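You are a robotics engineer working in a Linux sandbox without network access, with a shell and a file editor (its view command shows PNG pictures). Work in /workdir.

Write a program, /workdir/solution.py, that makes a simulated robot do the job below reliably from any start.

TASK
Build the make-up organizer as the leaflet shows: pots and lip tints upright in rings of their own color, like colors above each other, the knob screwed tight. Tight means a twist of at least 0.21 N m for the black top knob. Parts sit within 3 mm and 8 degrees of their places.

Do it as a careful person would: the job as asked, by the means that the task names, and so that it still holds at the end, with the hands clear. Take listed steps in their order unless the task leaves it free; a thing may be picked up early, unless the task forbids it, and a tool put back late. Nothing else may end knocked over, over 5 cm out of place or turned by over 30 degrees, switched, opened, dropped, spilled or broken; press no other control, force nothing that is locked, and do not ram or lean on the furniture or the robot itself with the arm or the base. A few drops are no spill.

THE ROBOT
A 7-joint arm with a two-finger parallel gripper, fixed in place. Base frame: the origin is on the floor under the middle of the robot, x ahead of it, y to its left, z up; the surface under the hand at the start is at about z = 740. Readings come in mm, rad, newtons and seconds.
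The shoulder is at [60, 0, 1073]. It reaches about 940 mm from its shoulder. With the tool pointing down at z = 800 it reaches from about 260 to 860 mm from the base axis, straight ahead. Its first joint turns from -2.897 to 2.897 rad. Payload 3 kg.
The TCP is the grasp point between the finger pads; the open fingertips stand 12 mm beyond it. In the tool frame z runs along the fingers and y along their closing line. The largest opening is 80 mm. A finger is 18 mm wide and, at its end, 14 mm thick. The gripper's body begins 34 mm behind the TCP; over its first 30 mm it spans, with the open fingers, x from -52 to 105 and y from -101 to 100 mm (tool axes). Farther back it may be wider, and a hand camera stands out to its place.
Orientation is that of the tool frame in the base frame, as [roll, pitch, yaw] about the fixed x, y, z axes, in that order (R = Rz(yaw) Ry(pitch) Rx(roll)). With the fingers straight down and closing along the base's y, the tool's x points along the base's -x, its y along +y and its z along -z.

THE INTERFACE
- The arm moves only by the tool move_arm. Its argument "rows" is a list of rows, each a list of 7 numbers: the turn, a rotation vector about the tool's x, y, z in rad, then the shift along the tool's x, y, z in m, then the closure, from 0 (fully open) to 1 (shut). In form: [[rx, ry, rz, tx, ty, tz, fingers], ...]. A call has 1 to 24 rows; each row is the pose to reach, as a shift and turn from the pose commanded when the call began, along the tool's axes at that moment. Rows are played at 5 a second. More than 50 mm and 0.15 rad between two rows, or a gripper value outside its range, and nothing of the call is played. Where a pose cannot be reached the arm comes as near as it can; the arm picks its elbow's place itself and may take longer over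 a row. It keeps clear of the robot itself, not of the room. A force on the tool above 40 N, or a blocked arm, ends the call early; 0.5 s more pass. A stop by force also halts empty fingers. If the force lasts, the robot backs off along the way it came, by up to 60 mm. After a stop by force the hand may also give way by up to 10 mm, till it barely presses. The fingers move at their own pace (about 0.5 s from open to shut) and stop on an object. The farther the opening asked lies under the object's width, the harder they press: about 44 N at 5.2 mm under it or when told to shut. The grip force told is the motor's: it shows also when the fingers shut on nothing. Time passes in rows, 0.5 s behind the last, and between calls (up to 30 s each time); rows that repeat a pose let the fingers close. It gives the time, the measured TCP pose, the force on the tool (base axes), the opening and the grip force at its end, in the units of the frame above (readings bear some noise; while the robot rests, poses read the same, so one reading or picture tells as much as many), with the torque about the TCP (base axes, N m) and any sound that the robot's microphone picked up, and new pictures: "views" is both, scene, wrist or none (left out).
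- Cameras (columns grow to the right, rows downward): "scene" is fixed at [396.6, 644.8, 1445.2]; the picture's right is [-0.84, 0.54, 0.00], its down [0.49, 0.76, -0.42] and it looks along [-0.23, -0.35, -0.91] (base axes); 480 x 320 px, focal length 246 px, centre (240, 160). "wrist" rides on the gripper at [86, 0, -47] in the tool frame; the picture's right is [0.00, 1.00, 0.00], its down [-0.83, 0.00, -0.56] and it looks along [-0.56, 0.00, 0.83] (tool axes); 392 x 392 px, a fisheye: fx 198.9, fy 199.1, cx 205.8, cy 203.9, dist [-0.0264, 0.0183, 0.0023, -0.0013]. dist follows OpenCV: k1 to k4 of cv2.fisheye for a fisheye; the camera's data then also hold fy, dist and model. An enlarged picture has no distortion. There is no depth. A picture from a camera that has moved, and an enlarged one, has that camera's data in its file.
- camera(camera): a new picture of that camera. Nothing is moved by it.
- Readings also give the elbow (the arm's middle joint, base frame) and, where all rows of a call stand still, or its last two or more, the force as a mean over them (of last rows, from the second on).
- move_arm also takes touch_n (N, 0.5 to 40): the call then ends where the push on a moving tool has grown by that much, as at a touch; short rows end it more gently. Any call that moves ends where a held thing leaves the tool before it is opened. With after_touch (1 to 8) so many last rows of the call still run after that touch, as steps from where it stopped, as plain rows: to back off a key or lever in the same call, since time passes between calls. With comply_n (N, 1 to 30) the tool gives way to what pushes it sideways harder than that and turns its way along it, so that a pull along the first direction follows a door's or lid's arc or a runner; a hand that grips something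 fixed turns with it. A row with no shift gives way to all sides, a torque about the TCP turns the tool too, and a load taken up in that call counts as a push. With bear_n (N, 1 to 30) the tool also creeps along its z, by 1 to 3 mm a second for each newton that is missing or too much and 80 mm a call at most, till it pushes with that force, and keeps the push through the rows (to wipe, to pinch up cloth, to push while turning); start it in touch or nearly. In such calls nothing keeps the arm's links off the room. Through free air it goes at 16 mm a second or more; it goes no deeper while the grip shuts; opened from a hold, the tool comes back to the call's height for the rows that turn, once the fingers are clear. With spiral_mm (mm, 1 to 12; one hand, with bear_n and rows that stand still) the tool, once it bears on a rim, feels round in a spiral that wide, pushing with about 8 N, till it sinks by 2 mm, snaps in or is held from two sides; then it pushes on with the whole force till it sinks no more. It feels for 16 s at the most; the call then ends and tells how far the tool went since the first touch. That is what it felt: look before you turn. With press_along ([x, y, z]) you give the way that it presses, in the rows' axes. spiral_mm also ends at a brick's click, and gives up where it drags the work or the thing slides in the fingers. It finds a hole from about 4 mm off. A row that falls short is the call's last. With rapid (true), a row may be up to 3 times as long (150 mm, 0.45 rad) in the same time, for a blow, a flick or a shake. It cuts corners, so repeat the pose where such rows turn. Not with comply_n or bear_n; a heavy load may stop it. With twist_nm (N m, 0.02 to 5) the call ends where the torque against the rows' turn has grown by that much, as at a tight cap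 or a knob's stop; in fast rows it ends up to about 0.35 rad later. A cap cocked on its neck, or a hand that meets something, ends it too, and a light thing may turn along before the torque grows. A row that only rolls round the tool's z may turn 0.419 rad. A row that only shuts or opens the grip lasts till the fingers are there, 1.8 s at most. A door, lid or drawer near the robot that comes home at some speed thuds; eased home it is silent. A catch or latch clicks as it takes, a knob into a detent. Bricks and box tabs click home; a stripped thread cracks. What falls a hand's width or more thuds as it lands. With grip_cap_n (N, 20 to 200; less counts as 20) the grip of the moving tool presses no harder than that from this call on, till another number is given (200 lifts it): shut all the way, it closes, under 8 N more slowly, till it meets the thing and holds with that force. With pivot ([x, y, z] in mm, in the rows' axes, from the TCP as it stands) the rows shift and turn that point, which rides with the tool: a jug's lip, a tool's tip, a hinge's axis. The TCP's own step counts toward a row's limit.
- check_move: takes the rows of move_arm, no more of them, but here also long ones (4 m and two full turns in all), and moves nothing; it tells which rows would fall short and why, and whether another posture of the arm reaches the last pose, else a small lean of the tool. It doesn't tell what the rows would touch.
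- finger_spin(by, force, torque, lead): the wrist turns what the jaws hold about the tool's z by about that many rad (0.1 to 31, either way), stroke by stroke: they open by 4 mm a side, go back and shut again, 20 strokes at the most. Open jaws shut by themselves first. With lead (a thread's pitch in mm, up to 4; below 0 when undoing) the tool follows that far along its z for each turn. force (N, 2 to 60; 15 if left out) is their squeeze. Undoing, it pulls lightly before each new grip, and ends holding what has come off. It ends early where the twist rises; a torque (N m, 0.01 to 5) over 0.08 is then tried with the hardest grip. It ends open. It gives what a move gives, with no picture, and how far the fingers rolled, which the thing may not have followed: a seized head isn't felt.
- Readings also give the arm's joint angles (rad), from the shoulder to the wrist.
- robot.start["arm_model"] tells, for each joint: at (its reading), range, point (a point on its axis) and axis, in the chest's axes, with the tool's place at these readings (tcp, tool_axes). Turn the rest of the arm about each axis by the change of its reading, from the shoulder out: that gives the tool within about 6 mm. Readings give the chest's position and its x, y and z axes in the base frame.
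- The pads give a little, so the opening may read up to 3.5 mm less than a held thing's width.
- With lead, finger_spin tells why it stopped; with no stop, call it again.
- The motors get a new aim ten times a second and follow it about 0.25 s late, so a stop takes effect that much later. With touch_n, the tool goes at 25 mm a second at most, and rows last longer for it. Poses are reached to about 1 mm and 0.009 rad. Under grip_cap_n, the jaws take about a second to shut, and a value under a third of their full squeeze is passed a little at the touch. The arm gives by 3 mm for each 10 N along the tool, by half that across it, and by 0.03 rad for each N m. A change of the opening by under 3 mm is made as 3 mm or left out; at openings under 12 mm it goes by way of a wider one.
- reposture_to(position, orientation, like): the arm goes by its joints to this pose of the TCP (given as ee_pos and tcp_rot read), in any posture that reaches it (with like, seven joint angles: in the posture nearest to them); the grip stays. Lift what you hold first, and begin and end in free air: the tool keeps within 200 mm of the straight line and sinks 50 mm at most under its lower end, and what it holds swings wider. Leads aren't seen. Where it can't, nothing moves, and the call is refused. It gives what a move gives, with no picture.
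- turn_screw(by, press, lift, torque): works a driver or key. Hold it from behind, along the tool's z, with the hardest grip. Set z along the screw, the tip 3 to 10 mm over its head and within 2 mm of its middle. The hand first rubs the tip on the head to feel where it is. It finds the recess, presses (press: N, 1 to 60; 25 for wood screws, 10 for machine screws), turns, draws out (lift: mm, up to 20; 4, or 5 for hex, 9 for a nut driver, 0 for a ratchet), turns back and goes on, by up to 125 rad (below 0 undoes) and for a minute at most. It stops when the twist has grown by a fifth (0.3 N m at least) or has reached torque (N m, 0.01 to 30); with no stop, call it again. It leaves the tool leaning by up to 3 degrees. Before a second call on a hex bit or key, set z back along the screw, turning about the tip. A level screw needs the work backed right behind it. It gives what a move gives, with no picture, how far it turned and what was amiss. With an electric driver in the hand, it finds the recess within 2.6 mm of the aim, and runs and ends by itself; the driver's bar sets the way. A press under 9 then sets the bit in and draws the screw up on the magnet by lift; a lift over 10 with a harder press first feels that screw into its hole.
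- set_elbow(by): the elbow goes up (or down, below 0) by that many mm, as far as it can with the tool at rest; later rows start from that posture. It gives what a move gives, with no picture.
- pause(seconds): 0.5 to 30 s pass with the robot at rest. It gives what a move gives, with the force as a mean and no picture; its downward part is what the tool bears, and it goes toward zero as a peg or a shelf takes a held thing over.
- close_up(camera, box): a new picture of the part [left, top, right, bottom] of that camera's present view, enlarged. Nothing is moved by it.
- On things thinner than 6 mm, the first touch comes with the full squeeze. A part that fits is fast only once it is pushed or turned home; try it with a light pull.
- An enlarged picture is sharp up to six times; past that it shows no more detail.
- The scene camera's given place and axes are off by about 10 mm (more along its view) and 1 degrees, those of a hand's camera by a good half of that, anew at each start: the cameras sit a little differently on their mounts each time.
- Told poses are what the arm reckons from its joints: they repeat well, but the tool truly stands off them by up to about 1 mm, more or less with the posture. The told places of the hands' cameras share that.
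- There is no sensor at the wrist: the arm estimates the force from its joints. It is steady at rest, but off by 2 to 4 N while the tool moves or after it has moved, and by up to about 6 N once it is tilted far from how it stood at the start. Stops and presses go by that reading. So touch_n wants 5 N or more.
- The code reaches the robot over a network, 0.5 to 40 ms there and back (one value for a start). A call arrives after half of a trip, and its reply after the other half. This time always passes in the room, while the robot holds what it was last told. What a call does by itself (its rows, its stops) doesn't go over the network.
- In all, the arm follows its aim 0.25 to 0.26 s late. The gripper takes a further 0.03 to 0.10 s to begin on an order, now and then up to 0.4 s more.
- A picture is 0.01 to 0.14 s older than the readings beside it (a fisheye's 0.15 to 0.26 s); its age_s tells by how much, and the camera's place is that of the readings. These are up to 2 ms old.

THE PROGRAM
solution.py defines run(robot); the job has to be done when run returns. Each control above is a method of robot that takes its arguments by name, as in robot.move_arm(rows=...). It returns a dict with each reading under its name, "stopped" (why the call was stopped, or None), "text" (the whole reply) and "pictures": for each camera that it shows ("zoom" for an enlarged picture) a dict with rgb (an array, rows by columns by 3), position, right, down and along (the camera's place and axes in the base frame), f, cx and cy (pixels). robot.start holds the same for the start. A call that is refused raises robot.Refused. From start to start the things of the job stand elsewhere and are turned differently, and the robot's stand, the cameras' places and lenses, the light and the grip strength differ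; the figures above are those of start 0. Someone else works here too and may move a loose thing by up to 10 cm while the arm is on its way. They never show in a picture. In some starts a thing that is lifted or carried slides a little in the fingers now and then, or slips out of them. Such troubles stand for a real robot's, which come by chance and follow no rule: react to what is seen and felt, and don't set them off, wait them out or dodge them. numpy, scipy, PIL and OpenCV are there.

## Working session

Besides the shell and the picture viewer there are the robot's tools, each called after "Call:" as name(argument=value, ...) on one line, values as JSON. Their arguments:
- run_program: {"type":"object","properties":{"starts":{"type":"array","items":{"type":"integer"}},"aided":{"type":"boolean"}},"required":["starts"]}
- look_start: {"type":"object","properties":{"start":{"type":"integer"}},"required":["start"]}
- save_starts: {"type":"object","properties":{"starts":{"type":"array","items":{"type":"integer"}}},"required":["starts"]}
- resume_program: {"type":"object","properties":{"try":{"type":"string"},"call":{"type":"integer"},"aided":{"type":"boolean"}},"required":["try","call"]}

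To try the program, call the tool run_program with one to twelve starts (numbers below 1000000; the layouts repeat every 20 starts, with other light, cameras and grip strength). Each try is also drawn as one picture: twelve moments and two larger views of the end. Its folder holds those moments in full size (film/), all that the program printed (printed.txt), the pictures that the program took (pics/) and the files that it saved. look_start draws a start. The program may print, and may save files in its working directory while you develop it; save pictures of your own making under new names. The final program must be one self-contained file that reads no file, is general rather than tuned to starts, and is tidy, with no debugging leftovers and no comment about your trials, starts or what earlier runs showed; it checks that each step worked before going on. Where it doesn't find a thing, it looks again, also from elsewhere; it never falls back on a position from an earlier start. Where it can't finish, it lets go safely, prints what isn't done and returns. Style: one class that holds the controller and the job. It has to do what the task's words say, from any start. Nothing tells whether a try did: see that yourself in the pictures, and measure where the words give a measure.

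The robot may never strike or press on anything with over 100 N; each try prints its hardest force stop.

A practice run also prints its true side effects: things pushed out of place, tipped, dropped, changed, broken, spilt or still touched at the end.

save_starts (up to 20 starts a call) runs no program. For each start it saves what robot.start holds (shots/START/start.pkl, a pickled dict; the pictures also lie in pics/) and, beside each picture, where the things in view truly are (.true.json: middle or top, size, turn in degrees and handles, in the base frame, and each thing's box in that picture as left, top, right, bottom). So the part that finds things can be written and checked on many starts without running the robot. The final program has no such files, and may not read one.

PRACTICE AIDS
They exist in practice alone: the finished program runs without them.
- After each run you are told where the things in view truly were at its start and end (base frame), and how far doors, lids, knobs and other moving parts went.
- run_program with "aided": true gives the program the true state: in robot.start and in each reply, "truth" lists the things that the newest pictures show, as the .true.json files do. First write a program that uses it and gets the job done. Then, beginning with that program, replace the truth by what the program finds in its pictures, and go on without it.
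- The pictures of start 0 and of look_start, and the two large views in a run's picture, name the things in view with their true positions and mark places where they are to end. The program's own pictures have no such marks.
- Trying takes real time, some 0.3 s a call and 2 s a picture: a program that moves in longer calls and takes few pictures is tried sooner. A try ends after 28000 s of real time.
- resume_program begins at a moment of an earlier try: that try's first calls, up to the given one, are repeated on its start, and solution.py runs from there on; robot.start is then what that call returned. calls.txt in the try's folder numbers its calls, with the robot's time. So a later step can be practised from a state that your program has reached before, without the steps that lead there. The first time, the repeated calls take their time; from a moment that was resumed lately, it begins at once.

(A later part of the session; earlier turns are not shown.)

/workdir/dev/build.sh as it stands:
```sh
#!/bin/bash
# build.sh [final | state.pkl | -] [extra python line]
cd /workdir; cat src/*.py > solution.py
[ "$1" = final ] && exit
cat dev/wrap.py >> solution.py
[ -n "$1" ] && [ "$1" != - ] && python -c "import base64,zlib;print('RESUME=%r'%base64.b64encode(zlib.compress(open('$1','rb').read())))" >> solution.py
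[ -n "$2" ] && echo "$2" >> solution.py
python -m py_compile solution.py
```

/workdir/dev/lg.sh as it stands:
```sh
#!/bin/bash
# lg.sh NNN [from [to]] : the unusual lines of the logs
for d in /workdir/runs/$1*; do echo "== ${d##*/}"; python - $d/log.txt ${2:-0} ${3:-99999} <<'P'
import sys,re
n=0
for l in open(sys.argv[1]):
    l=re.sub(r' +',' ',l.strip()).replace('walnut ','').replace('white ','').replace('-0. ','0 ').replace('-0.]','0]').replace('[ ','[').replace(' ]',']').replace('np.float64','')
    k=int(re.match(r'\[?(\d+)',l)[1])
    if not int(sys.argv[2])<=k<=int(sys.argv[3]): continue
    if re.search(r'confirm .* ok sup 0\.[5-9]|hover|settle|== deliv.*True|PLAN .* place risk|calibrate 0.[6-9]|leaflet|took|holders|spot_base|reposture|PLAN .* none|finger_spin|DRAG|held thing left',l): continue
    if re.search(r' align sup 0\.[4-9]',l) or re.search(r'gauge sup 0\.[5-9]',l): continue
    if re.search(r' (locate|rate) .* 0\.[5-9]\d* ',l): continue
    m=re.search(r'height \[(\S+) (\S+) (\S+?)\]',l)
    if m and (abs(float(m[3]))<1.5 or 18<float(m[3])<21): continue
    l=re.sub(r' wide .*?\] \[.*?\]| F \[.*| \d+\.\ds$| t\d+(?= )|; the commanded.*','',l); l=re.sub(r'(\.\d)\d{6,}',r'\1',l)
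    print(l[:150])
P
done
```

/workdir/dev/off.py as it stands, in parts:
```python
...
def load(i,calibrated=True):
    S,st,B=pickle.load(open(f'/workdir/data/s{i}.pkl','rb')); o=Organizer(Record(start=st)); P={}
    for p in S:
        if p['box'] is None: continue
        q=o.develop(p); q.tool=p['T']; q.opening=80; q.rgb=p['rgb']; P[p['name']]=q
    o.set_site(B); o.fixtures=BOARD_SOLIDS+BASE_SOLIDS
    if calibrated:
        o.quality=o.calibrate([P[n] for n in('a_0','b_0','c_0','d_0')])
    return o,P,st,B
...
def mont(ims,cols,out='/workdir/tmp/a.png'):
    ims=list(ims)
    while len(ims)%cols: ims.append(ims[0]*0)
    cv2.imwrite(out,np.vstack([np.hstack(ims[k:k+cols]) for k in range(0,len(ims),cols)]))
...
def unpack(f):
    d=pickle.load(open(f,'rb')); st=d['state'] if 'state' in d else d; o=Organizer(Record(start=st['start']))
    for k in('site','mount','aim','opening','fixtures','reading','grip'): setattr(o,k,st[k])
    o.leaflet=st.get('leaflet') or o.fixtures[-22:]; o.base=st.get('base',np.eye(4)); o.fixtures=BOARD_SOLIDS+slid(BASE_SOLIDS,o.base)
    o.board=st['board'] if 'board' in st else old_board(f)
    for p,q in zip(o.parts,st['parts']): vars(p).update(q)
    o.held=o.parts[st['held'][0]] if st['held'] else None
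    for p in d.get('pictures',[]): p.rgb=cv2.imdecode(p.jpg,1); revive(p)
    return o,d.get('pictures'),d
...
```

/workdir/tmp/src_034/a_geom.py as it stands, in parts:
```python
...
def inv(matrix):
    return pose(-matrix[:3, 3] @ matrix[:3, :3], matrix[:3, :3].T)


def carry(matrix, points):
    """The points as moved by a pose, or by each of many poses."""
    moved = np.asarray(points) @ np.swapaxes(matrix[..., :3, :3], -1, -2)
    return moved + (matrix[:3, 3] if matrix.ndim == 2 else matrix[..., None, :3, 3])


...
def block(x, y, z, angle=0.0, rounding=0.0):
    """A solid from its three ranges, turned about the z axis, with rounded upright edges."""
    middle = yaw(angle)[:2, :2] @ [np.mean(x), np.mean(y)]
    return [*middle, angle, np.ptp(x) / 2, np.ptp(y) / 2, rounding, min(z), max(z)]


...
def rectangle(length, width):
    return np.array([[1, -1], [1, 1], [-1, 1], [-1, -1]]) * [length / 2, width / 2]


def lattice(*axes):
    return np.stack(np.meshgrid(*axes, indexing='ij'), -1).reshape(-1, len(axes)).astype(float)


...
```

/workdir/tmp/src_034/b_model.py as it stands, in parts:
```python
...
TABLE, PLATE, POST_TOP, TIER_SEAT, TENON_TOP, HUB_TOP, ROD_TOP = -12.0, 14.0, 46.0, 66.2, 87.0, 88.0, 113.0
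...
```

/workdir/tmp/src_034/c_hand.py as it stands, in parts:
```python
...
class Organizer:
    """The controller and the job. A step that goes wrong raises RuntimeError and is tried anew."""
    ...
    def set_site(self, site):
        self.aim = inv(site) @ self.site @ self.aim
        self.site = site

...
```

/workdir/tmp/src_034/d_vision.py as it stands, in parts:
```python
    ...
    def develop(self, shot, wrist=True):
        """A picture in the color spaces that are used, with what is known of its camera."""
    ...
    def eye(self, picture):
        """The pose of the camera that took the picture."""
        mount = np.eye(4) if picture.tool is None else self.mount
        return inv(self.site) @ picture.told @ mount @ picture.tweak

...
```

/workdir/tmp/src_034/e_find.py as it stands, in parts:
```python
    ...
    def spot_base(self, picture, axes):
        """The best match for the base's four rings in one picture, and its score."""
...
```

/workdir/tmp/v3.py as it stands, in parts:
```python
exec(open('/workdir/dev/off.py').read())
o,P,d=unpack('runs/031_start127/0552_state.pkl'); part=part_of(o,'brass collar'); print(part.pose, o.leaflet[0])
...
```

```bash
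cd /workdir; dev/lg.sh 034 | cut -c1-130 | head -120; grep -h "finger_spin" runs/034_start140/log.txt | cut -c1-330; ls runs/034_start140 | grep -v pkl
```

```text
== 034_start140
28 feel_height True 751.0 753.0
163 height [0.7 0.4 4.8]
245 gauge SLID sup 0.62 d [0.9 0.4 2.6] [-3. -35. 2.] TRUE[-0.6 -0.5 2.4] tilt 2/2
288 gauge SLID sup 0.29 d [0.8 -0.3 2.1] [-2. -10. 0.] TRUE[-0.3 0.1 2.] tilt 1/1
410 track_base [(0.61), (0.6)] [-0.2 -0.4 77.1] ax[0. 0 1.] yaw-0.2 -> [0. 0. 0.] ax[0. 0. 1.] yaw0.0
471 PLAN pink tint stand risk 8.0 w19 at [-25.5 0 8.] lean 0.00 head 1
497 == delivered pink tint stand False [-87.1 -225.6 35.1] ax[0. 0 1.] yaw23.8
== 034_start144
36 feel_height True 750.5 752.0
168 gauge SLID sup 0.44 d [-0.1 -0.2 3.3] [-2. 75. -2.] TRUE[1.5 0.3 0] tilt 4/4
253 gauge SLID sup 0.76 d [1.9 0.2 -3.] [-1. 36. 0] TRUE[-1.7 0.1 2.6] tilt 0/2
259 height [0.7 0 3.9]
260 height [0.6 0.2 3.9]
335 !! TROUBLE RuntimeError('the orange pot slipped out of the fingers')
446 track_base [(0.64), (0.64)] [-0.3 0.1 77.2] ax[0. 0 1.] yaw-0.3 -> [0. 0. 0.] ax[0. 0. 1.] yaw0.0
457 gauge SLID sup 0.20 d [0.8 0.1 17.4] [-9. -10. 0.] TRUE[-1. 0.5 1.3] tilt 1/1
== 034_start148
29 feel_height True 750.8 753.3
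106 PLAN black knob upend risk 7.7 w30 at [-0.4 0 6.7] lean -0.12 head -15
109 confirm black knob FAIL sup 0.10 match -0.01 d [-0.6 -0.4 0] 0
109 !! TROUBLE RuntimeError('the black knob is not where it was')
143 !! TROUBLE RuntimeError('the rail slipped out of the fingers')
180 height [0. 0.6 27.3]
181 height [-0.1 0.6 27.1]
182 insert MISSED
188 height [-0.1 -0.4 29.]
189 height [-0.2 -0.4 28.8]
190 insert MISSED
196 height [0. -0.3 26.1]
320 height [0.1 -0.3 26.8]
415 gauge SLID sup 0.32 d [1. -0.4 2.3] [1. -5. 0.] TRUE[0.9 0.4 2.9] tilt 0/0
462 PLAN black knob upend risk 7.6 w30 at [0 0. 6.3] lean 0.00 head 0
484 == delivered black knob upend False [87.2 -224.4 10.4] ax[0. 0. -1.] yaw-29.4
485 PLAN black knob lie risk 9.4 w30 at [-3.4 0 8.2] lean 1.00 head -105
500 gauge sup 0.30 d [0.3 0. 0.6] [0. -1. 0.]
512 == delivered black knob lie False [-0.3 -225.1 14.4] ax[-0.86 0.5 0.] yaw-120.1
513 PLAN black knob stand risk 8.7 w30 at [-2.9 0 7.6] lean -0.50 head -30
539 == delivered black knob stand False [1.2 -228.1 10.8] ax[0. 0. 1.] yaw-2.0
575 track_base [(0.42), (0.41)] [-0.4 0.6 77.2] ax[0 0 1.] yaw-0.3 -> [0. 0. 0.] ax[0. 0. 1.] yaw0.0
587 !! TROUBLE RuntimeError('the red tint slipped out of the fingers')
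669 PLAN red tint stand risk 7.3 w19 at [-25.5 0 8.] lean 0.00 head -46
695 == delivered red tint stand False [-86.1 -225.1 34.9] ax[0. 0 1.] yaw-40.6
724 rate black knob 0.47 [0. 0. 112.7] ax[-0.01 -0.01 1.] yaw1.6
== 034_start149
28 feel_height True 749.7 751.4
83 locate tier 0.49 [82.4 -189.8 11.] ax[0 0 1.] yaw90.2
119 height [0 -0.2 27.5]
120 height [-0.1 0.2 27.3]
121 insert MISSED
203 gauge SLID sup 0.62 d [2.9 -0.3 -1.1] [-2. 107. -2.] TRUE[-1.4 1.1 2.] tilt 4/6
208 height [0.9 0.2 3.5]
209 height [0.7 0.3 3.5]
224 gauge SLID sup 0.42 d [6.4 0 4.9] [-1. 283. -1.] TRUE[-1.2 0.3 2.4] tilt 14/16
226 gauge SLID sup 0.68 d [-2.2 0. 1.9] [-2. -54. 0.] TRUE[0.9 0.4 -0.7] tilt 3/4
332 confirm pink pot ok sup 0.48 match 0.64 d [0.3 1. 0.] -11
405 height [-0.5 0.4 3.7]
406 height [-0.7 0.3 3.5]
[407 move_arm] stopped in row 2: it sank and bears again, or is held from two sides
428 track_base [(0.58), (0.58)] [0.1 -0.1 77.3] ax[0 0 1.] yaw-0.0 -> [-0.7 -1. 0] ax[0 0 1.] yaw-0.1
514 rate black knob 0.48 [0.1 0.3 114.1] ax[0 0.02 1.] yaw-2.3
== 034_start151
28 feel_height True 751.8 752.2
96 PLAN brass collar lie risk 8.3 w22 at [-4. 0. 7.5] lean 0.12 head 0
120 == delivered brass collar lie False [-129.9 404.6 -2.7] ax[0.86 0.51 0.01] yaw120.8
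121 PLAN brass collar stand risk 8.7 w22 at [-3.9 0. 9.] lean -0.25 head -149
148 == delivered brass collar stand False [-132.2 404.8 -5.5] ax[0. 0. 1.] yaw-103.9
378 PLAN orange pot stand risk 6.6 w40 at [-6.1 0 9.5] lean -0.25 head 2
402 == delivered orange pot stand False [-130.8 -228.3 15.9] ax[0 0 1.] yaw148.3
491 track_base [(0.58), (0.58)] [-0.9 0.8 77.3] ax[0. 0 1.] yaw-0.3 -> [-1.9 0.5 0] ax[0 0. 1.] yaw0.0
== 034_start157
31 feel_height True 750.8 752.1
103 locate tier 0.47 [82.1 -189.6 11.5] ax[0 0. 1.] yaw90.0 TRUE[0.3 -0.5 -0.1] tilt 0/0
114 locate black knob 0.45 [125. -83.7 11.1] ax[0 0 1.] yaw-125.8
125 locate black knob 0.49 [124.9 -83.8 10.9] ax[0 0 1.] yaw-128.8
379 PLAN brass collar stand risk 12.8 w22 at [-1. 0. 9.9] lean 0.25 head -180
406 == delivered brass collar stand False [41.7 -224.2 7.6] ax[0 0. 1.] yaw-28.3
458 track_base [(0.63), (0.63)] [-0.5 0.6 77.2] ax[0. 0 1.] yaw-0.1 -> [0. 0. 0.] ax[0. 0. 1.] yaw0.0
543 rate black knob 0.47 [-0.2 0 113.2] ax[-0.01 -0.01 1.] yaw2.0
   [394 finger_spin] None | None | ([427.7, 428.5, 877.3], '0]]; fingers rolled: 19.373; strokes: 7')
   [395 finger_spin] None | None | ([427.9, 428.1, 875.3], '0]]; fingers rolled: 15.708; strokes: 6')
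   [396 finger_spin] the twist at the wrist rose to the torque asked for | None | ([428.5, 427.2, 874.5], '0]]; fingers rolled: 2.67; strokes: 3; stopped: the twist at the wrist rose to the torque asked for')
   [397 finger_spin] the twist at the wrist rose to the torque asked for | None | ([428.5, 427.3, 874.6], '0]]; fingers rolled: 0.017; strokes: 2; stopped: the twist at the wrist rose to the torque asked for')
calls.txt
film
film.png
log.txt
pics
printed.txt
solution.py
```

View /workdir/runs/034_start148/film.png

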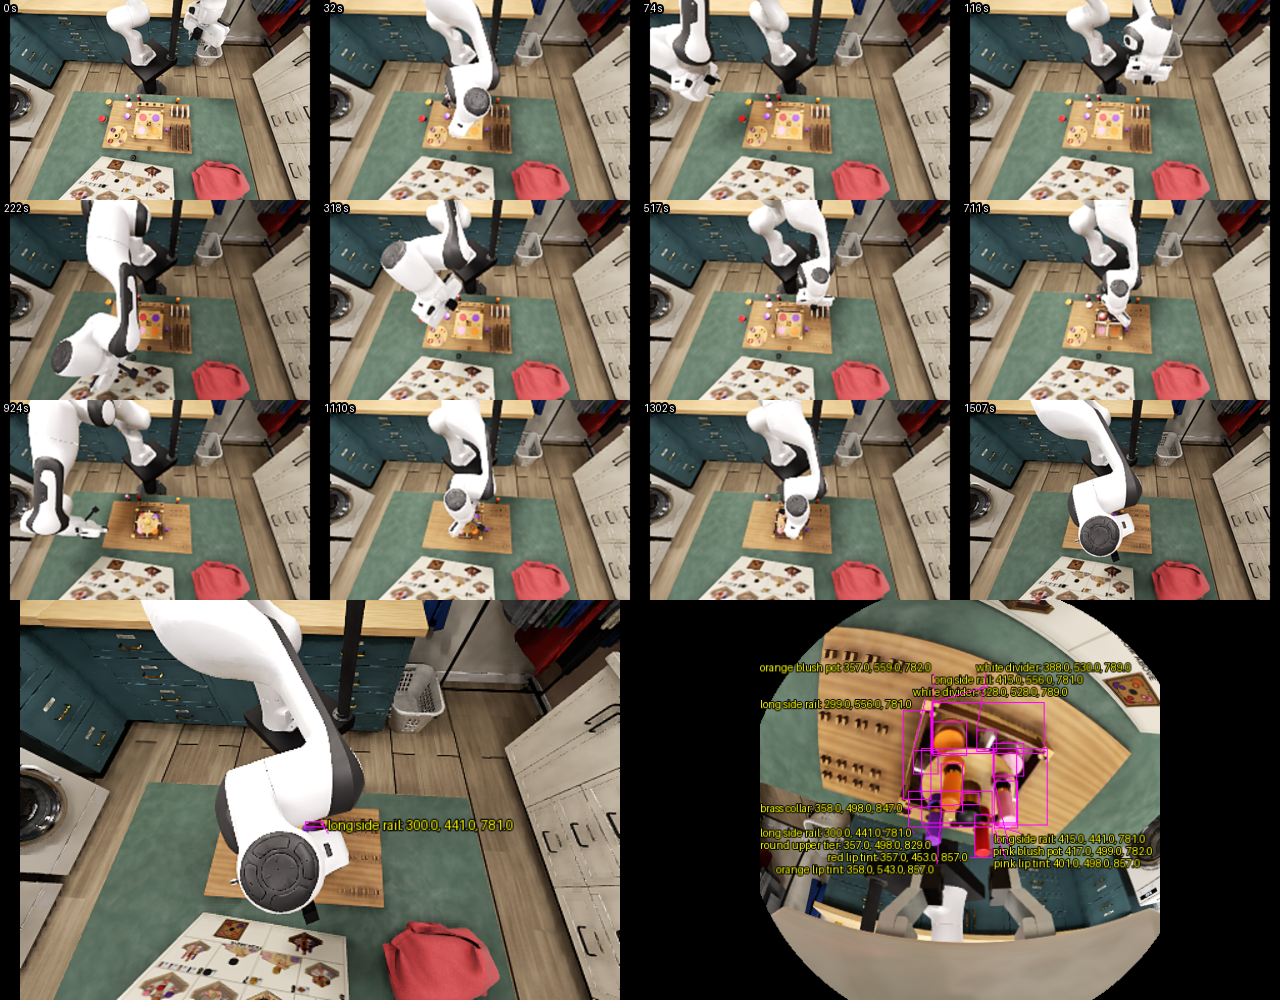

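```bash
cd /workdir && ls shots | tr '\n' ' '; cat > tmp/v4.py <<'E'
exec(open('/workdir/dev/off.py').read())
ims=[]
for i in range(20):
    S,st,B=pickle.load(open(f'/workdir/data/s{i}.pkl','rb'))
    for j in (100+i,):
        s=pickle.load(open(f'/workdir/shots/{j}/start.pkl','rb')); o=Organizer(Record(start=s)); sh=s['pictures']['scene']; p=o.develop(sh,wrist=False)
        room=np.arange(-100,1000,6),np.arange(-1000,1000,6); o.fixtures=[block((-2000, 2000), (-2000, 2000), (-100, 120))]
        sc,f=o.spot_base(p,room)
        if f is None: f=inv(o.site)@B
        o.set_site(o.site@f); E=inv(o.eye(p))
        xs,ys=np.arange(520,-300,-4.),np.arange(700,-700,-4.)
        c=carry(E,lattice(xs,ys,[TABLE])); u=(c[:,:2]/c[:,2:]*p.focal+p.centre).reshape(len(xs),len(ys),2).astype(np.float32)
        im=cv2.remap(sh['rgb'][:,:,::-1].copy(),u,None,cv2.INTER_LINEAR); px=lambda x,y:(int((700-y)/4),int((520-x)/4))
        cv2.rectangle(im,px(130,450),px(-130,-450),(0,255,255),1); cv2.putText(im,str(j),(2,12),0,.45,(0,255,0)); ims.append(im)
mont(ims,4)
E
python tmp/v4.py
```

```text
0 1 10 100 101 102 103 104 105 106 107 108 109 11 110 111 112 113 114 115 116 117 118 119 12 13 14 15 16 17 18 19 2 3 4 5 6 7 8 9 
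```

View /workdir/tmp/a.png

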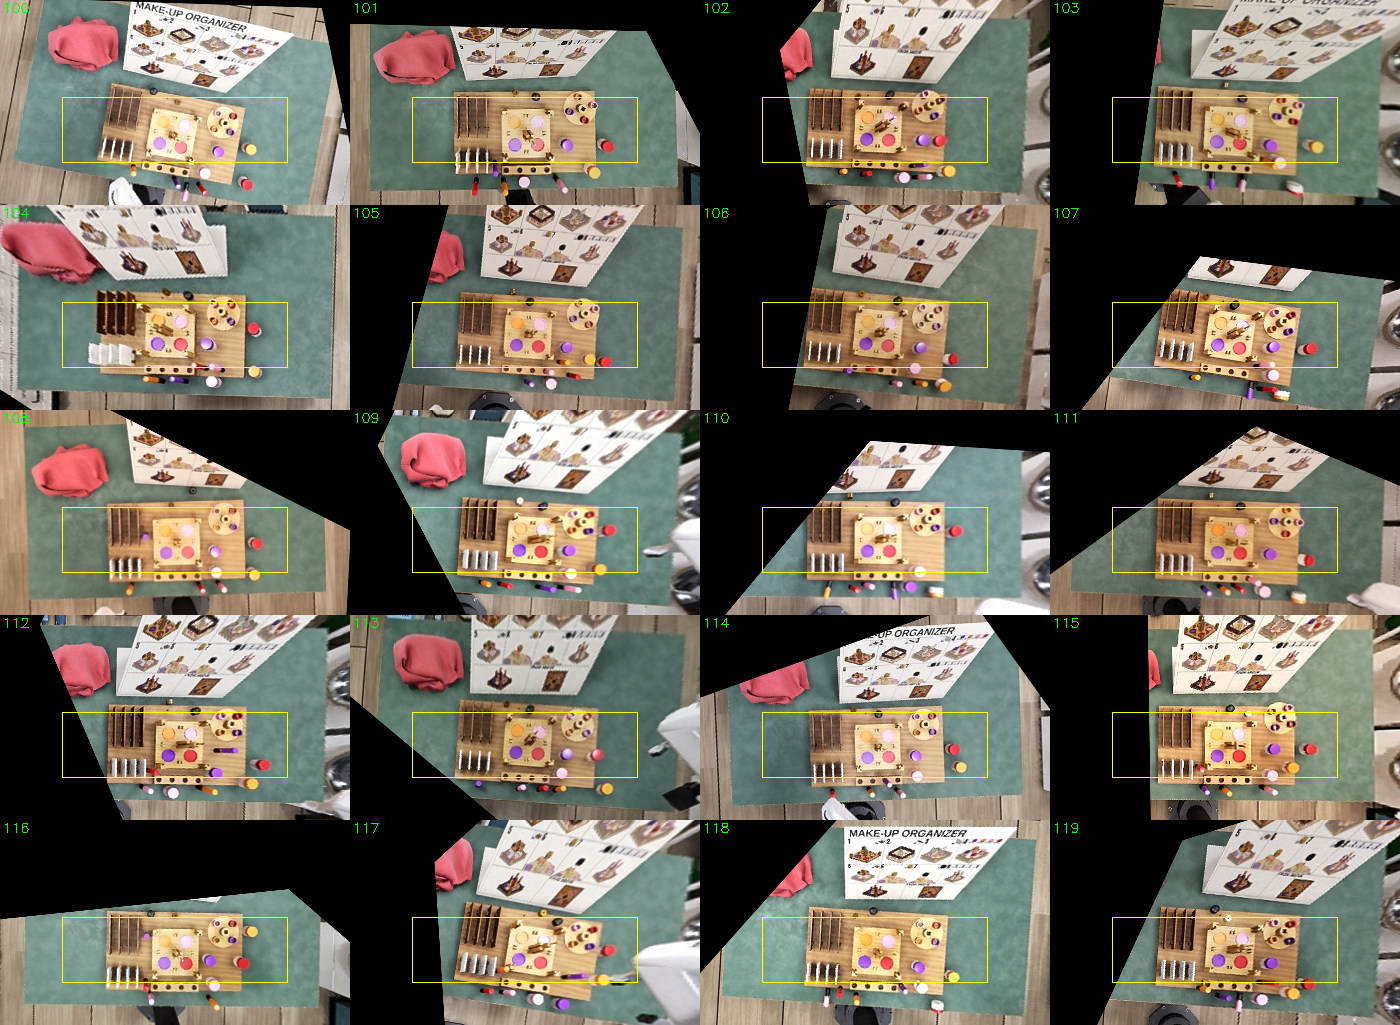

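```bash
cd /workdir; dev/build.sh - "TROUBLES=12; WALL=20000; LIMIT=1900; FORCE=([0,1,2,3],[4,5,6,7],[8,9,10,11],[12,13,14],[15,16,17,18])"
```

```text
(no output)
```

Call:
run_program(starts=[161,162,163,165,166,167], aided=true)

```text
start 161: the program ran to its end; ended at 1340 s after 657 calls; force stops 0; side effects: none; picture: runs/035_start161/film.png
truly, at the start (base frame, mm): long side rail middle [226.0, 651.0, 767.0], turned 45.0 degrees; white divider middle [117.0, 541.0, 775.0], turned 45.0 degrees; long side rail middle [251.0, 626.0, 767.0], turned 45.0 degrees; white divider middle [141.0, 516.0, 775.0], turned 45.0 degrees; long side rail middle [276.0, 601.0, 767.0], turned 45.0 degrees; white divider middle [166.0, 491.0, 775.0], turned 45.0 degrees; long side rail middle [301.0, 576.0, 767.0], turned 45.0 degrees; white divider middle [191.0, 467.0, 775.0], turned 45.0 degrees; red blush pot middle [534.0, 177.0, 756.0], turned -71.0 degrees; pink blush pot middle [226.0, 311.0, 756.0], turned 39.0 degrees; orange blush pot middle [429.0, 161.0, 768.0], turned -171.0 degrees; purple blush pot middle [431.0, 297.0, 768.0], turned -45.0 degrees; round upper tier middle [568.0, 343.0, 763.0], turned -76.0 degrees; brass collar middle [440.0, 560.0, 759.0], turned -24.0 degrees; red lip tint middle [95.0, 431.0, 775.0], turned -59.0 degrees; pink lip tint middle [314.0, 219.0, 775.0], turned 105.0 degrees
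truly, at the end (base frame, mm): long side rail middle [300.0, 370.0, 781.0], turned -45.0 degrees; white divider middle [327.0, 458.0, 789.0], turned 135.0 degrees; long side rail middle [414.0, 370.0, 781.0], turned 45.0 degrees; white divider middle [326.0, 398.0, 789.0], turned -135.0 degrees; long side rail middle [414.0, 485.0, 781.0], turned -45.0 degrees; white divider middle [388.0, 398.0, 789.0], turned -45.0 degrees; long side rail middle [300.0, 485.0, 781.0], turned 45.0 degrees; white divider middle [387.0, 459.0, 789.0], turned 45.0 degrees; red blush pot middle [357.0, 369.0, 782.0], turned -116.0 degrees; pink blush pot middle [417.0, 428.0, 782.0], turned -18.0 degrees; orange blush pot middle [357.0, 488.0, 782.0], turned -171.0 degrees; purple blush pot middle [298.0, 428.0, 782.0], turned -105.0 degrees; round upper tier middle [356.0, 428.0, 829.0], turned -46.0 degrees; red lip tint middle [356.0, 383.0, 857.0], turned -45.0 degrees; pink lip tint middle [401.0, 428.0, 857.0], turned 100.0 degrees; orange lip tint middle [358.0, 473.0, 857.0], turned -116.0 degrees
Trying again: forced.
Trying again: forced.
Trying again: forced.
Trying again: forced.
Trying again: forced.
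The organizer is built.
calls 657 sim 1340s wall 2127s in calls 1634s; missed 0 slid 0 fail 0

start 162: the program ran to its end; ended at 3591 s after 1633 calls; force stops 9, the hardest at 60 N; side effects: none; picture: runs/035_start162/film.png
truly, at the start (base frame, mm): long side rail middle [262.0, 686.0, 767.0], turned 45.0 degrees; white divider middle [152.0, 576.0, 775.0], turned 45.0 degrees; long side rail middle [286.0, 661.0, 767.0], turned 45.0 degrees; white divider middle [177.0, 552.0, 775.0], turned 45.0 degrees; long side rail middle [311.0, 636.0, 767.0], turned 45.0 degrees; white divider middle [202.0, 527.0, 775.0], turned 45.0 degrees; long side rail middle [336.0, 612.0, 767.0], turned 45.0 degrees; white divider middle [226.0, 502.0, 775.0], turned 45.0 degrees; red blush pot middle [523.0, 276.0, 768.0], turned -45.0 degrees; pink blush pot middle [338.0, 259.0, 756.0], turned -29.0 degrees; orange blush pot middle [471.0, 170.0, 768.0], turned -133.0 degrees; purple blush pot middle [479.0, 320.0, 768.0], turned 161.0 degrees; round upper tier middle [600.0, 397.0, 763.0], turned 28.0 degrees; brass collar middle [424.0, 609.0, 759.0], turned -119.0 degrees; red lip tint middle [237.0, 370.0, 775.0], turned -28.0 degrees; pink lip tint middle [384.0, 220.0, 775.0], turned 43.0 degrees
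truly, at the end (base frame, mm): long side rail middle [455.0, 403.0, 781.0], turned -133.0 degrees; white divider middle [427.0, 429.0, 789.0], turned 137.0 degrees; long side rail middle [341.0, 400.0, 781.0], turned -43.0 degrees; white divider middle [366.0, 488.0, 789.0], turned -44.0 degrees; long side rail middle [453.0, 517.0, 781.0], turned -43.0 degrees; white divider middle [426.0, 490.0, 789.0], turned 47.0 degrees; long side rail middle [338.0, 515.0, 781.0], turned 47.0 degrees; white divider middle [367.0, 428.0, 789.0], turned 47.0 degrees; red blush pot middle [381.0, 409.0, 786.0], turned -134.0 degrees; pink blush pot middle [338.0, 259.0, 756.0], turned -29.0 degrees; orange blush pot middle [471.0, 170.0, 768.0], turned -133.0 degrees; purple blush pot middle [338.0, 458.0, 782.0], turned -52.0 degrees; round upper tier middle [601.0, 397.0, 763.0], turned 28.0 degrees; brass collar middle [424.0, 609.0, 759.0], turned -119.0 degrees; red lip tint middle [237.0, 370.0, 775.0], turned -28.0 degrees; pink lip tint middle [384.0, 220.0, 775.0], turned 43.0 degrees
Trying again: the walnut rail slipped out of the fingers.
Trying again: forced.
Trying again: the walnut rail slipped out of the fingers.
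Trying again: the white divider slipped out of the fingers.
Trying again: forced.
Trying again: the white divider slipped out of the fingers.
Trying again: forced.
Trying again: the fingers missed the red pot.
Trying again: the fingers missed the red pot.
Trying again: the fingers missed the red pot.
Stopping: the red pot would not go in.
Not done: red pot, purple pot, pink pot, orange pot, tier, brass collar, black knob, red tint, purple tint, pink tint, orange tint.
calls 1633 sim 3591s wall 5071s in calls 3754s; missed 4 slid 9 fail 7

start 163: the program ran to its end; ended at 1919 s after 992 calls; force stops 0; side effects: none; picture: runs/035_start163/film.png
truly, at the start (base frame, mm): long side rail middle [262.0, 545.0, 767.0], turned 45.0 degrees; white divider middle [152.0, 435.0, 775.0], turned 45.0 degrees; long side rail middle [286.0, 520.0, 767.0], turned 45.0 degrees; white divider middle [177.0, 410.0, 775.0], turned 45.0 degrees; long side rail middle [311.0, 495.0, 767.0], turned 45.0 degrees; white divider middle [201.0, 385.0, 775.0], turned 45.0 degrees; long side rail middle [336.0, 470.0, 767.0], turned 45.0 degrees; white divider middle [226.0, 361.0, 775.0], turned 45.0 degrees; red blush pot middle [434.0, 1.0, 760.0], turned -37.0 degrees; pink blush pot middle [448.0, 126.0, 768.0], turned -62.0 degrees; orange blush pot middle [594.0, 67.0, 756.0], turned -155.0 degrees; purple blush pot middle [467.0, 191.0, 768.0], turned -45.0 degrees; round upper tier middle [608.0, 231.0, 763.0], turned -59.0 degrees; brass collar middle [509.0, 451.0, 750.0], turned -47.0 degrees; red lip tint middle [134.0, 325.0, 775.0], turned -18.0 degrees; pink lip tint middle [310.0, 135.0, 749.0], turned -53.0 degrees
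truly, at the end (base frame, mm): long side rail middle [335.0, 264.0, 781.0], turned 135.0 degrees; white divider middle [362.0, 291.0, 789.0], turned -135.0 degrees; long side rail middle [450.0, 265.0, 781.0], turned 45.0 degrees; white divider middle [362.0, 352.0, 789.0], turned 135.0 degrees; long side rail middle [450.0, 378.0, 781.0], turned 135.0 degrees; white divider middle [424.0, 353.0, 789.0], turned 45.0 degrees; long side rail middle [336.0, 379.0, 781.0], turned 45.0 degrees; white divider middle [422.0, 293.0, 789.0], turned -44.0 degrees; red blush pot middle [393.0, 262.0, 782.0], turned -113.0 degrees; pink blush pot middle [452.0, 322.0, 782.0], turned -47.0 degrees; orange blush pot middle [393.0, 382.0, 782.0], turned 150.0 degrees; purple blush pot middle [334.0, 322.0, 782.0], turned 150.0 degrees; round upper tier middle [498.0, 273.0, 798.0], turned -57.0 degrees; brass collar middle [75.0, 577.0, 747.0], turned 173.0 degrees; red lip tint middle [134.0, 325.0, 775.0], turned -18.0 degrees; pink lip tint middle [310.0, 135.0, 749.0], turned -53.0 degrees
Trying again: forced.
Trying again: forced.
Trying again: forced.
Trying again: forced.
Trying again: a move was cut short: out of reach.
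Stopping: the tier was not found.
While stopping: a move was cut short: out of reach.
Not done: tier, brass collar, black knob, red tint, purple tint, pink tint, orange tint.
calls 992 sim 1919s wall 2424s in calls 1864s; missed 0 slid 1 fail 0

start 165: the program ran to its end; ended at 1868 s after 909 calls; force stops 0; side effects: none; picture: runs/035_start165/film.png
truly, at the start (base frame, mm): long side rail middle [297.0, 651.0, 767.0], turned 45.0 degrees; white divider middle [187.0, 541.0, 775.0], turned 45.0 degrees; long side rail middle [322.0, 626.0, 767.0], turned 45.0 degrees; white divider middle [212.0, 516.0, 775.0], turned 45.0 degrees; long side rail middle [346.0, 601.0, 767.0], turned 45.0 degrees; white divider middle [237.0, 491.0, 775.0], turned 45.0 degrees; long side rail middle [371.0, 576.0, 767.0], turned 45.0 degrees; white divider middle [262.0, 467.0, 775.0], turned 45.0 degrees; red blush pot middle [580.0, 156.0, 756.0], turned 179.0 degrees; pink blush pot middle [369.0, 231.0, 756.0], turned -146.0 degrees; orange blush pot middle [535.0, 209.0, 768.0], turned -121.0 degrees; purple blush pot middle [502.0, 297.0, 768.0], turned -45.0 degrees; round upper tier middle [644.0, 346.0, 763.0], turned -62.0 degrees; brass collar middle [501.0, 593.0, 750.0], turned -48.0 degrees; red lip tint middle [445.0, 207.0, 787.0], turned 131.0 degrees; pink lip tint middle [385.0, 279.0, 787.0], turned -45.0 degrees
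truly, at the end (base frame, mm): long side rail middle [370.0, 370.0, 781.0], turned -45.0 degrees; white divider middle [458.0, 459.0, 789.0], turned 45.0 degrees; long side rail middle [484.0, 370.0, 781.0], turned 45.0 degrees; white divider middle [397.0, 397.0, 789.0], turned 45.0 degrees; long side rail middle [485.0, 485.0, 781.0], turned -45.0 degrees; white divider middle [397.0, 458.0, 789.0], turned 135.0 degrees; long side rail middle [369.0, 485.0, 781.0], turned 45.0 degrees; white divider middle [458.0, 397.0, 789.0], turned -45.0 degrees; pink blush pot middle [487.0, 427.0, 782.0], turned 175.0 degrees; orange blush pot middle [427.0, 487.0, 782.0], turned -61.0 degrees; purple blush pot middle [368.0, 428.0, 782.0], turned 135.0 degrees; round upper tier middle [427.0, 428.0, 829.0], turned -45.0 degrees; brass collar middle [427.0, 428.0, 847.0], turned 1.0 degrees; red lip tint middle [428.0, 383.0, 857.0], turned 129.0 degrees; pink lip tint middle [472.0, 429.0, 857.0], turned -45.0 degrees; orange lip tint middle [428.0, 474.0, 857.0], turned -95.0 degrees
Trying again: forced.
Trying again: forced.
Trying again: forced.
Trying again: the white divider is not where it was.
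Trying again: forced.
Trying again: forced.
The organizer is built.
calls 909 sim 1868s wall 2841s in calls 2246s; missed 0 slid 1 fail 1

start 166: the program ran to its end; ended at 2302 s after 1082 calls; force stops 0; side effects: none; picture: runs/035_start166/film.png
truly, at the start (base frame, mm): long side rail middle [226.0, 651.0, 767.0], turned 45.0 degrees; white divider middle [117.0, 541.0, 775.0], turned 45.0 degrees; long side rail middle [251.0, 626.0, 767.0], turned 45.0 degrees; white divider middle [141.0, 516.0, 775.0], turned 45.0 degrees; long side rail middle [276.0, 601.0, 767.0], turned 45.0 degrees; white divider middle [166.0, 491.0, 775.0], turned 45.0 degrees; long side rail middle [300.0, 576.0, 767.0], turned 45.0 degrees; white divider middle [191.0, 467.0, 775.0], turned 45.0 degrees; red blush pot middle [512.0, 174.0, 762.0], turned -153.0 degrees; pink blush pot middle [376.0, 242.0, 768.0], turned -45.0 degrees; orange blush pot middle [428.0, 116.0, 762.0], turned 80.0 degrees; purple blush pot middle [442.0, 286.0, 768.0], turned 46.0 degrees; round upper tier middle [549.0, 352.0, 763.0], turned 45.0 degrees; brass collar middle [408.0, 583.0, 759.0], turned 66.0 degrees; red lip tint middle [244.0, 350.0, 787.0], turned -45.0 degrees; pink lip tint middle [286.0, 243.0, 775.0], turned -165.0 degrees
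truly, at the end (base frame, mm): long side rail middle [299.0, 371.0, 781.0], turned -45.0 degrees; white divider middle [327.0, 458.0, 789.0], turned 135.0 degrees; long side rail middle [414.0, 370.0, 781.0], turned 45.0 degrees; white divider middle [326.0, 397.0, 789.0], turned 45.0 degrees; long side rail middle [414.0, 486.0, 781.0], turned -45.0 degrees; white divider middle [387.0, 397.0, 789.0], turned -45.0 degrees; long side rail middle [300.0, 485.0, 781.0], turned 45.0 degrees; white divider middle [388.0, 459.0, 789.0], turned 44.0 degrees; red blush pot middle [356.0, 369.0, 782.0], turned -22.0 degrees; pink blush pot middle [416.0, 428.0, 782.0], turned -75.0 degrees; orange blush pot middle [356.0, 488.0, 782.0], turned 116.0 degrees; purple blush pot middle [298.0, 429.0, 782.0], turned -77.0 degrees; round upper tier middle [357.0, 428.0, 829.0], turned -45.0 degrees; brass collar middle [357.0, 427.0, 847.0], turned 51.0 degrees; red lip tint middle [358.0, 382.0, 857.0], turned -126.0 degrees; pink lip tint middle [401.0, 428.0, 857.0], turned 77.0 degrees
Trying again: forced.
Trying again: the walnut rail is not where it was.
Trying again: the walnut rail slipped out of the fingers.
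Trying again: the walnut rail cannot be gripped.
Trying again: the walnut rail cannot be gripped.
Trying again: the walnut rail cannot be gripped.
Trying again: the walnut rail cannot be gripped.
Trying again: the fingers missed the walnut rail.
Trying again: forced.
Trying again: forced.
Trying again: forced.
Trying again: forced.
The organizer is built.
calls 1082 sim 2301s wall 3303s in calls 2578s; missed 0 slid 7 fail 1

start 167: the program ran to its end; ended at 2052 s after 975 calls; force stops 1, the hardest at 45 N; side effects: none; picture: runs/035_start167/film.png
truly, at the start (base frame, mm): long side rail middle [297.0, 792.0, 767.0], turned 45.0 degrees; white divider middle [187.0, 682.0, 775.0], turned 45.0 degrees; long side rail middle [322.0, 767.0, 767.0], turned 45.0 degrees; white divider middle [212.0, 658.0, 775.0], turned 45.0 degrees; long side rail middle [346.0, 742.0, 767.0], turned 45.0 degrees; white divider middle [237.0, 633.0, 775.0], turned 45.0 degrees; long side rail middle [371.0, 718.0, 767.0], turned 45.0 degrees; white divider middle [262.0, 608.0, 775.0], turned 45.0 degrees; red blush pot middle [646.0, 346.0, 756.0], turned -51.0 degrees; pink blush pot middle [460.0, 358.0, 768.0], turned 49.0 degrees; orange blush pot middle [455.0, 264.0, 760.0], turned -49.0 degrees; purple blush pot middle [525.0, 441.0, 768.0], turned 176.0 degrees; round upper tier middle [620.0, 493.0, 763.0], turned 45.0 degrees; brass collar middle [448.0, 745.0, 759.0], turned 157.0 degrees; red lip tint middle [412.0, 327.0, 775.0], turned 95.0 degrees; pink lip tint middle [447.0, 412.0, 787.0], turned -33.0 degrees
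truly, at the end (base frame, mm): long side rail middle [364.0, 511.0, 781.0], turned 135.0 degrees; white divider middle [391.0, 599.0, 789.0], turned -44.0 degrees; long side rail middle [478.0, 627.0, 781.0], turned 135.0 degrees; white divider middle [451.0, 599.0, 789.0], turned -134.0 degrees; long side rail middle [363.0, 626.0, 781.0], turned 45.0 degrees; white divider middle [451.0, 540.0, 789.0], turned 136.0 degrees; long side rail middle [478.0, 512.0, 781.0], turned 45.0 degrees; white divider middle [391.0, 539.0, 789.0], turned 45.0 degrees; red blush pot middle [421.0, 510.0, 782.0], turned -21.0 degrees; pink blush pot middle [502.0, 568.0, 786.0], turned 179.0 degrees; orange blush pot middle [420.0, 630.0, 782.0], turned -145.0 degrees; purple blush pot middle [362.0, 570.0, 782.0], turned 115.0 degrees; round upper tier middle [620.0, 493.0, 763.0], turned 45.0 degrees; brass collar middle [448.0, 745.0, 759.0], turned 157.0 degrees; red lip tint middle [412.0, 327.0, 775.0], turned 95.0 degrees; pink lip tint middle [756.0, 301.0, 750.0], turned 44.0 degrees
Trying again: forced.
Trying again: forced.
Trying again: forced.
Trying again: the fingers missed the pink pot.
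Trying again: the fingers missed the pink pot.
Trying again: forced.
Trying again: the pink pot cannot be gripped.
Trying again: the pink pot cannot be gripped.
Trying again: the pink pot cannot be gripped.
Trying again: the pink pot cannot be gripped.
Trying again: the pink pot cannot be gripped.
Trying again: the fingers missed the pink pot.
Trying again: the fingers missed the pink pot.
Trying again: a move was cut short: stopped in row 3: the force on the tool passed its limit at 45 N (the readings are from after the stop); the commanded pose is now the measured one.
Trying again: the pink pot cannot be gripped.
Trying again: the pink pot cannot be gripped.
Trying again: the pink pot cannot be gripped.
ABORTED
calls 975 sim 2052s wall 2915s in calls 1994s; missed 0 slid 1 fail 1
```

```bash
cd /workdir; grep -n "FORCED DROP" runs/035_start16{2,3,7}/log.txt | cut -c1-140; dev/lg.sh 035_start162 0 9999 | awk '/FORCED DROP red pot|FORCED DROP .* pot/{f=1} f' | head -48 | cut -c1-140
```

```text
runs/035_start162/log.txt:58: 180 t337 FORCED DROP walnut rail 16 21 [  2. -71.  81.]
runs/035_start162/log.txt:119: 362 t656 FORCED DROP white divider 5 30 [-77. 186.  85.]
runs/035_start162/log.txt:179: 512 t916 FORCED DROP red pot 17 23 [-42. -51.  74.]
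runs/035_start163/log.txt:76: 239 t497 FORCED DROP walnut rail 19 22 [-81.   0.  83.]
runs/035_start163/log.txt:113: 336 t697 FORCED DROP white divider 21 39 [-55.  85.  90.]
runs/035_start163/log.txt:177: 502 t1013 FORCED DROP orange pot 10 25 [   2. -141.   80.]
runs/035_start163/log.txt:214: 601 t1190 FORCED DROP tier 8 17 [ 34. -85. 136.]
runs/035_start167/log.txt:28: 120 t262 FORCED DROP walnut rail 3 17 [51. 96. 85.]
runs/035_start167/log.txt:75: 232 t458 FORCED DROP white divider 10 13 [-42.  -1. 129.]
runs/035_start167/log.txt:142: 383 t722 FORCED DROP pink pot 19 27 [ 25. -54.  92.]
runs/035_start167/log.txt:232: 578 t1140 FORCED DROP black knob 20 23 [ -88. -315.   43.]
512 FORCED DROP red pot 17 23 [-42. -51. 74.]
512 !! TROUBLE RuntimeError('forced')
535 PLAN red pot lie risk 12.4 w40 at [5.3 0 9.6] lean -0.50 head 0
541 !! TROUBLE RuntimeError('the fingers missed the red pot')
554 locate red pot 0.21 [-47.6 -23. 49.9] ax[-0.07 0.22 0.97] yaw167.0 TRUE[6. 1.2 15.4] tilt 180/13
565 PLAN red pot lie risk 13.3 w40 at [2.5 0 10.6] lean -0.50 head -0
571 !! TROUBLE RuntimeError('the fingers missed the red pot')
586 locate red pot 0.11 [-32.8 -54.8 56.4] ax[0.6 -0.77 -0.21] yaw38.0 TRUE[-23.5 -8.8 29.5] tilt 180/102
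667 locate red pot 0.49 [188.4 347.2 17.4] ax[-0.82 -0.46 -0.34] yaw-51.4
679 locate red pot 0.23 [206.8 392.9 8.] ax[-0.7 -0.71 0.] yaw-44.4
679 locate red pot 0.43 [210.2 450.3 14.8] ax[-0.83 -0.23 0.51] yaw-107.6
689 locate red pot 0.2 [214.9 439. 10.] ax[-0.2 -0.1 0.97] yaw-136.3
689 locate red pot 0.45 [193.7 377.1 17.7] ax[-0.79 0.44 0.43] yaw-76.1
698 locate red pot 0.22 [206.2 349.7 4.] ax[0 0 1.] yaw-116.2
722 PLAN red pot lie risk 14.1 w40 at [2.5 0 7.6] lean -0.50 head -0
728 !! TROUBLE RuntimeError('the fingers missed the red pot')
751 plan_drag None None
762 align sup 0.15 [0. -2. 0.4] [0 0. 3.]
766 height [0.7 -1.2 5.3]
[767 move_arm] stopped in row 2: it sank and bears again, or is held from two sides
770 confirm purple pot FAIL sup 0.16 match 0.17 d [-0.8 -2.1 0.] 2
781 == delivered purple pot place False [-45.2 35.8 29.8] ax[0 0. 1.] yaw-7.7
781 plan_drag None None
782 plan_drag [-45.2 35.8 57.8] ax[0. 0. -1.] yaw-60.0 [19.84 2.54 0.]
[786 move_arm] stopped in row 3: the force on the tool passed its limit at 43 N (the readings are from after the stop)
798 plan_drag None None
799 plan_drag [-43. 36.1 57.9] ax[0. 0. -1.] yaw-30.0 [18.98 6.3 0.]
817 plan_drag None None
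818 plan_drag [-42.9 36.1 58.] ax[0. 0. -1.] yaw-60.0 [17.96 8.8 0.]
836 plan_drag None None
837 plan_drag [-43.2 35.7 58.] ax[0. 0. -1.] yaw-30.0 [19.17 5.71 0.]
857 plan_drag None None
858 plan_drag [-44.1 35.8 57.9] ax[0. 0. -1.] yaw-30.0 [19.71 3.37 0.]
876 plan_drag None None
877 plan_drag [-44.9 35.2 57.9] ax[0. 0. -1.] yaw-30.0 [19.94 1.49 0.]
897 plan_drag None None
898 plan_drag [-44.7 35.8 57.9] ax[0. 0. -1.] yaw-30.0 [19.97 1.08 0.]
[904 move_arm] stopped in row 3: the force on the tool passed its limit at 44 N (the readings are from after the stop)
916 plan_drag None None
917 plan_drag [-42.6 35.9 57.9] ax[0. 0. -1.] yaw-60.0 [17.44 9.78 0.]
937 plan_drag None None
938 plan_drag [-44.8 35.3 57.9] ax[0. 0. -1.] yaw-30.0 [19.91 1.9 0.]
956 plan_drag None None
957 plan_drag [-42.4 35.6 57.8] ax[0. 0. -1.] yaw-60.0 [16.74 10.94 0.]
977 plan_drag None None
978 plan_drag [-43.9 35.1 57.9] ax[0. 0. -1.] yaw-30.0 [19.17 5.7 0.]
998 plan_drag None None
999 plan_drag [-44.2 35.6 58.] ax[0. 0. -1.] yaw-30.0 [19.99 0.67 0.]
```

```bash
cd /workdir && dev/lg.sh 035_start167 0 9999 | awk '/FORCED DROP .* pot/{f=1} f' | head -32 | cut -c1-140; dev/lg.sh 035_start163 0 9999 | awk '/FORCED DROP tier/{f=1} f' | head -16 | cut -c1-140
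```

```text
383 FORCED DROP pink pot 19 27 [25. -54. 92.]
383 !! TROUBLE RuntimeError('forced')
406 locate pink pot 0.48 [58.5 -35.1 33.9] ax[-0.01 0.01 -1.] yaw21.5 TRUE[0 -0.5 -0.2] tilt 180/179
407 PLAN pink pot lie risk 12.0 w40 at [-0.3 0 9.6] lean -0.62 head 105
413 !! TROUBLE RuntimeError('the fingers missed the pink pot')
437 PLAN pink pot upend risk 16.4 w40 at [1.3 0. 18.9] lean -0.13 head 90
443 !! TROUBLE RuntimeError('the fingers missed the pink pot')
466 plan_drag None None
467 PLAN orange pot lie risk 5.5 w32.0 at [0 0 8.] lean 0.00 head 86
476 height [-0.4 0.4 21.4]
491 == delivered orange pot lie False [-129.5 -359.8 7.6] ax[-0.87 0.5 0.] yaw-119.8
491 plan_drag None None
492 PLAN orange pot stand risk 6.6 w40 at [-5.8 0. 8.3] lean -0.37 head -30
515 == delivered orange pot stand False [-130.2 -360.3 2.9] ax[0 0 1.] yaw-174.9
515 plan_drag None None
527 align sup 0.12 [-0.5 -0.4 -0.1] [0. 0. -2.]
531 height [-0.9 -0.6 3.2]
532 height [-0.9 -0.5 3.]
[533 move_arm] stopped in row 2: it sank and bears again, or is held from two sides
536 confirm orange pot FAIL sup 0.30 match 0.31 d [-0.4 0.6 0.] 0
546 == delivered orange pot place False [38. 39.6 29.8] ax[0. 0 1.] yaw158.8
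559 align sup 0.22 [-2.1 -0.7 -0.3] [0 1. -2.]
566 plan_drag None None
566 plan_drag None None
568 PLAN black knob stand risk 10.1 w30 at [0 0 9.3] lean -0.00 head 15
578 FORCED DROP black knob 20 23 [-88. -315. 43.]
578 !! TROUBLE RuntimeError('forced')
600 plan_drag None None
600 plan_drag None None
600 !! TROUBLE RuntimeError('the pink pot cannot be gripped')
625 plan_drag None None
625 plan_drag None None
601 FORCED DROP tier 8 17 [34. -85. 136.]
601 !! TROUBLE RuntimeError('forced')
614 locate tier 0.14 [1.7 0.2 51.2] ax[0.01 -0.07 1.] yaw-2.4 TRUE[-5.3 41. 13.3] tilt 0/4
695 locate tier 0.04 [-4.3 3.8 51.7] ax[-0.02 -0.02 1.] yaw-1.9
710 locate tier 0.16 [3. -5.6 54.2] ax[-0.01 -0.06 1.] yaw3.3 TRUE[-37.1 11.1 6.6] tilt 0/3
724 locate tier 0 None
724 locate tier 0 None
793 !! TROUBLE RuntimeError('a move was cut short: out of reach')
809 locate tier 0.04 [1.4 -5. 48.1] ax[0.02 -0.06 1.] yaw5.0 TRUE[0.1 -35.8 11.3] tilt 0/4
894 locate tier 0.01 [42.2 -115.5 64.7] ax[0.11 -0.08 0.99] yaw-6.0
911 locate tier 0.14 [2.2 -6.3 53.4] ax[0.06 -0.02 1.] yaw3.6 TRUE[0.6 -34.4 16.6] tilt 0/3
990 locate tier 0.03 [36.8 -103.6 26.4] ax[0.1 0.04 0.99] yaw-4.9
990 !! TROUBLE LookupError('the tier was not found')
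```

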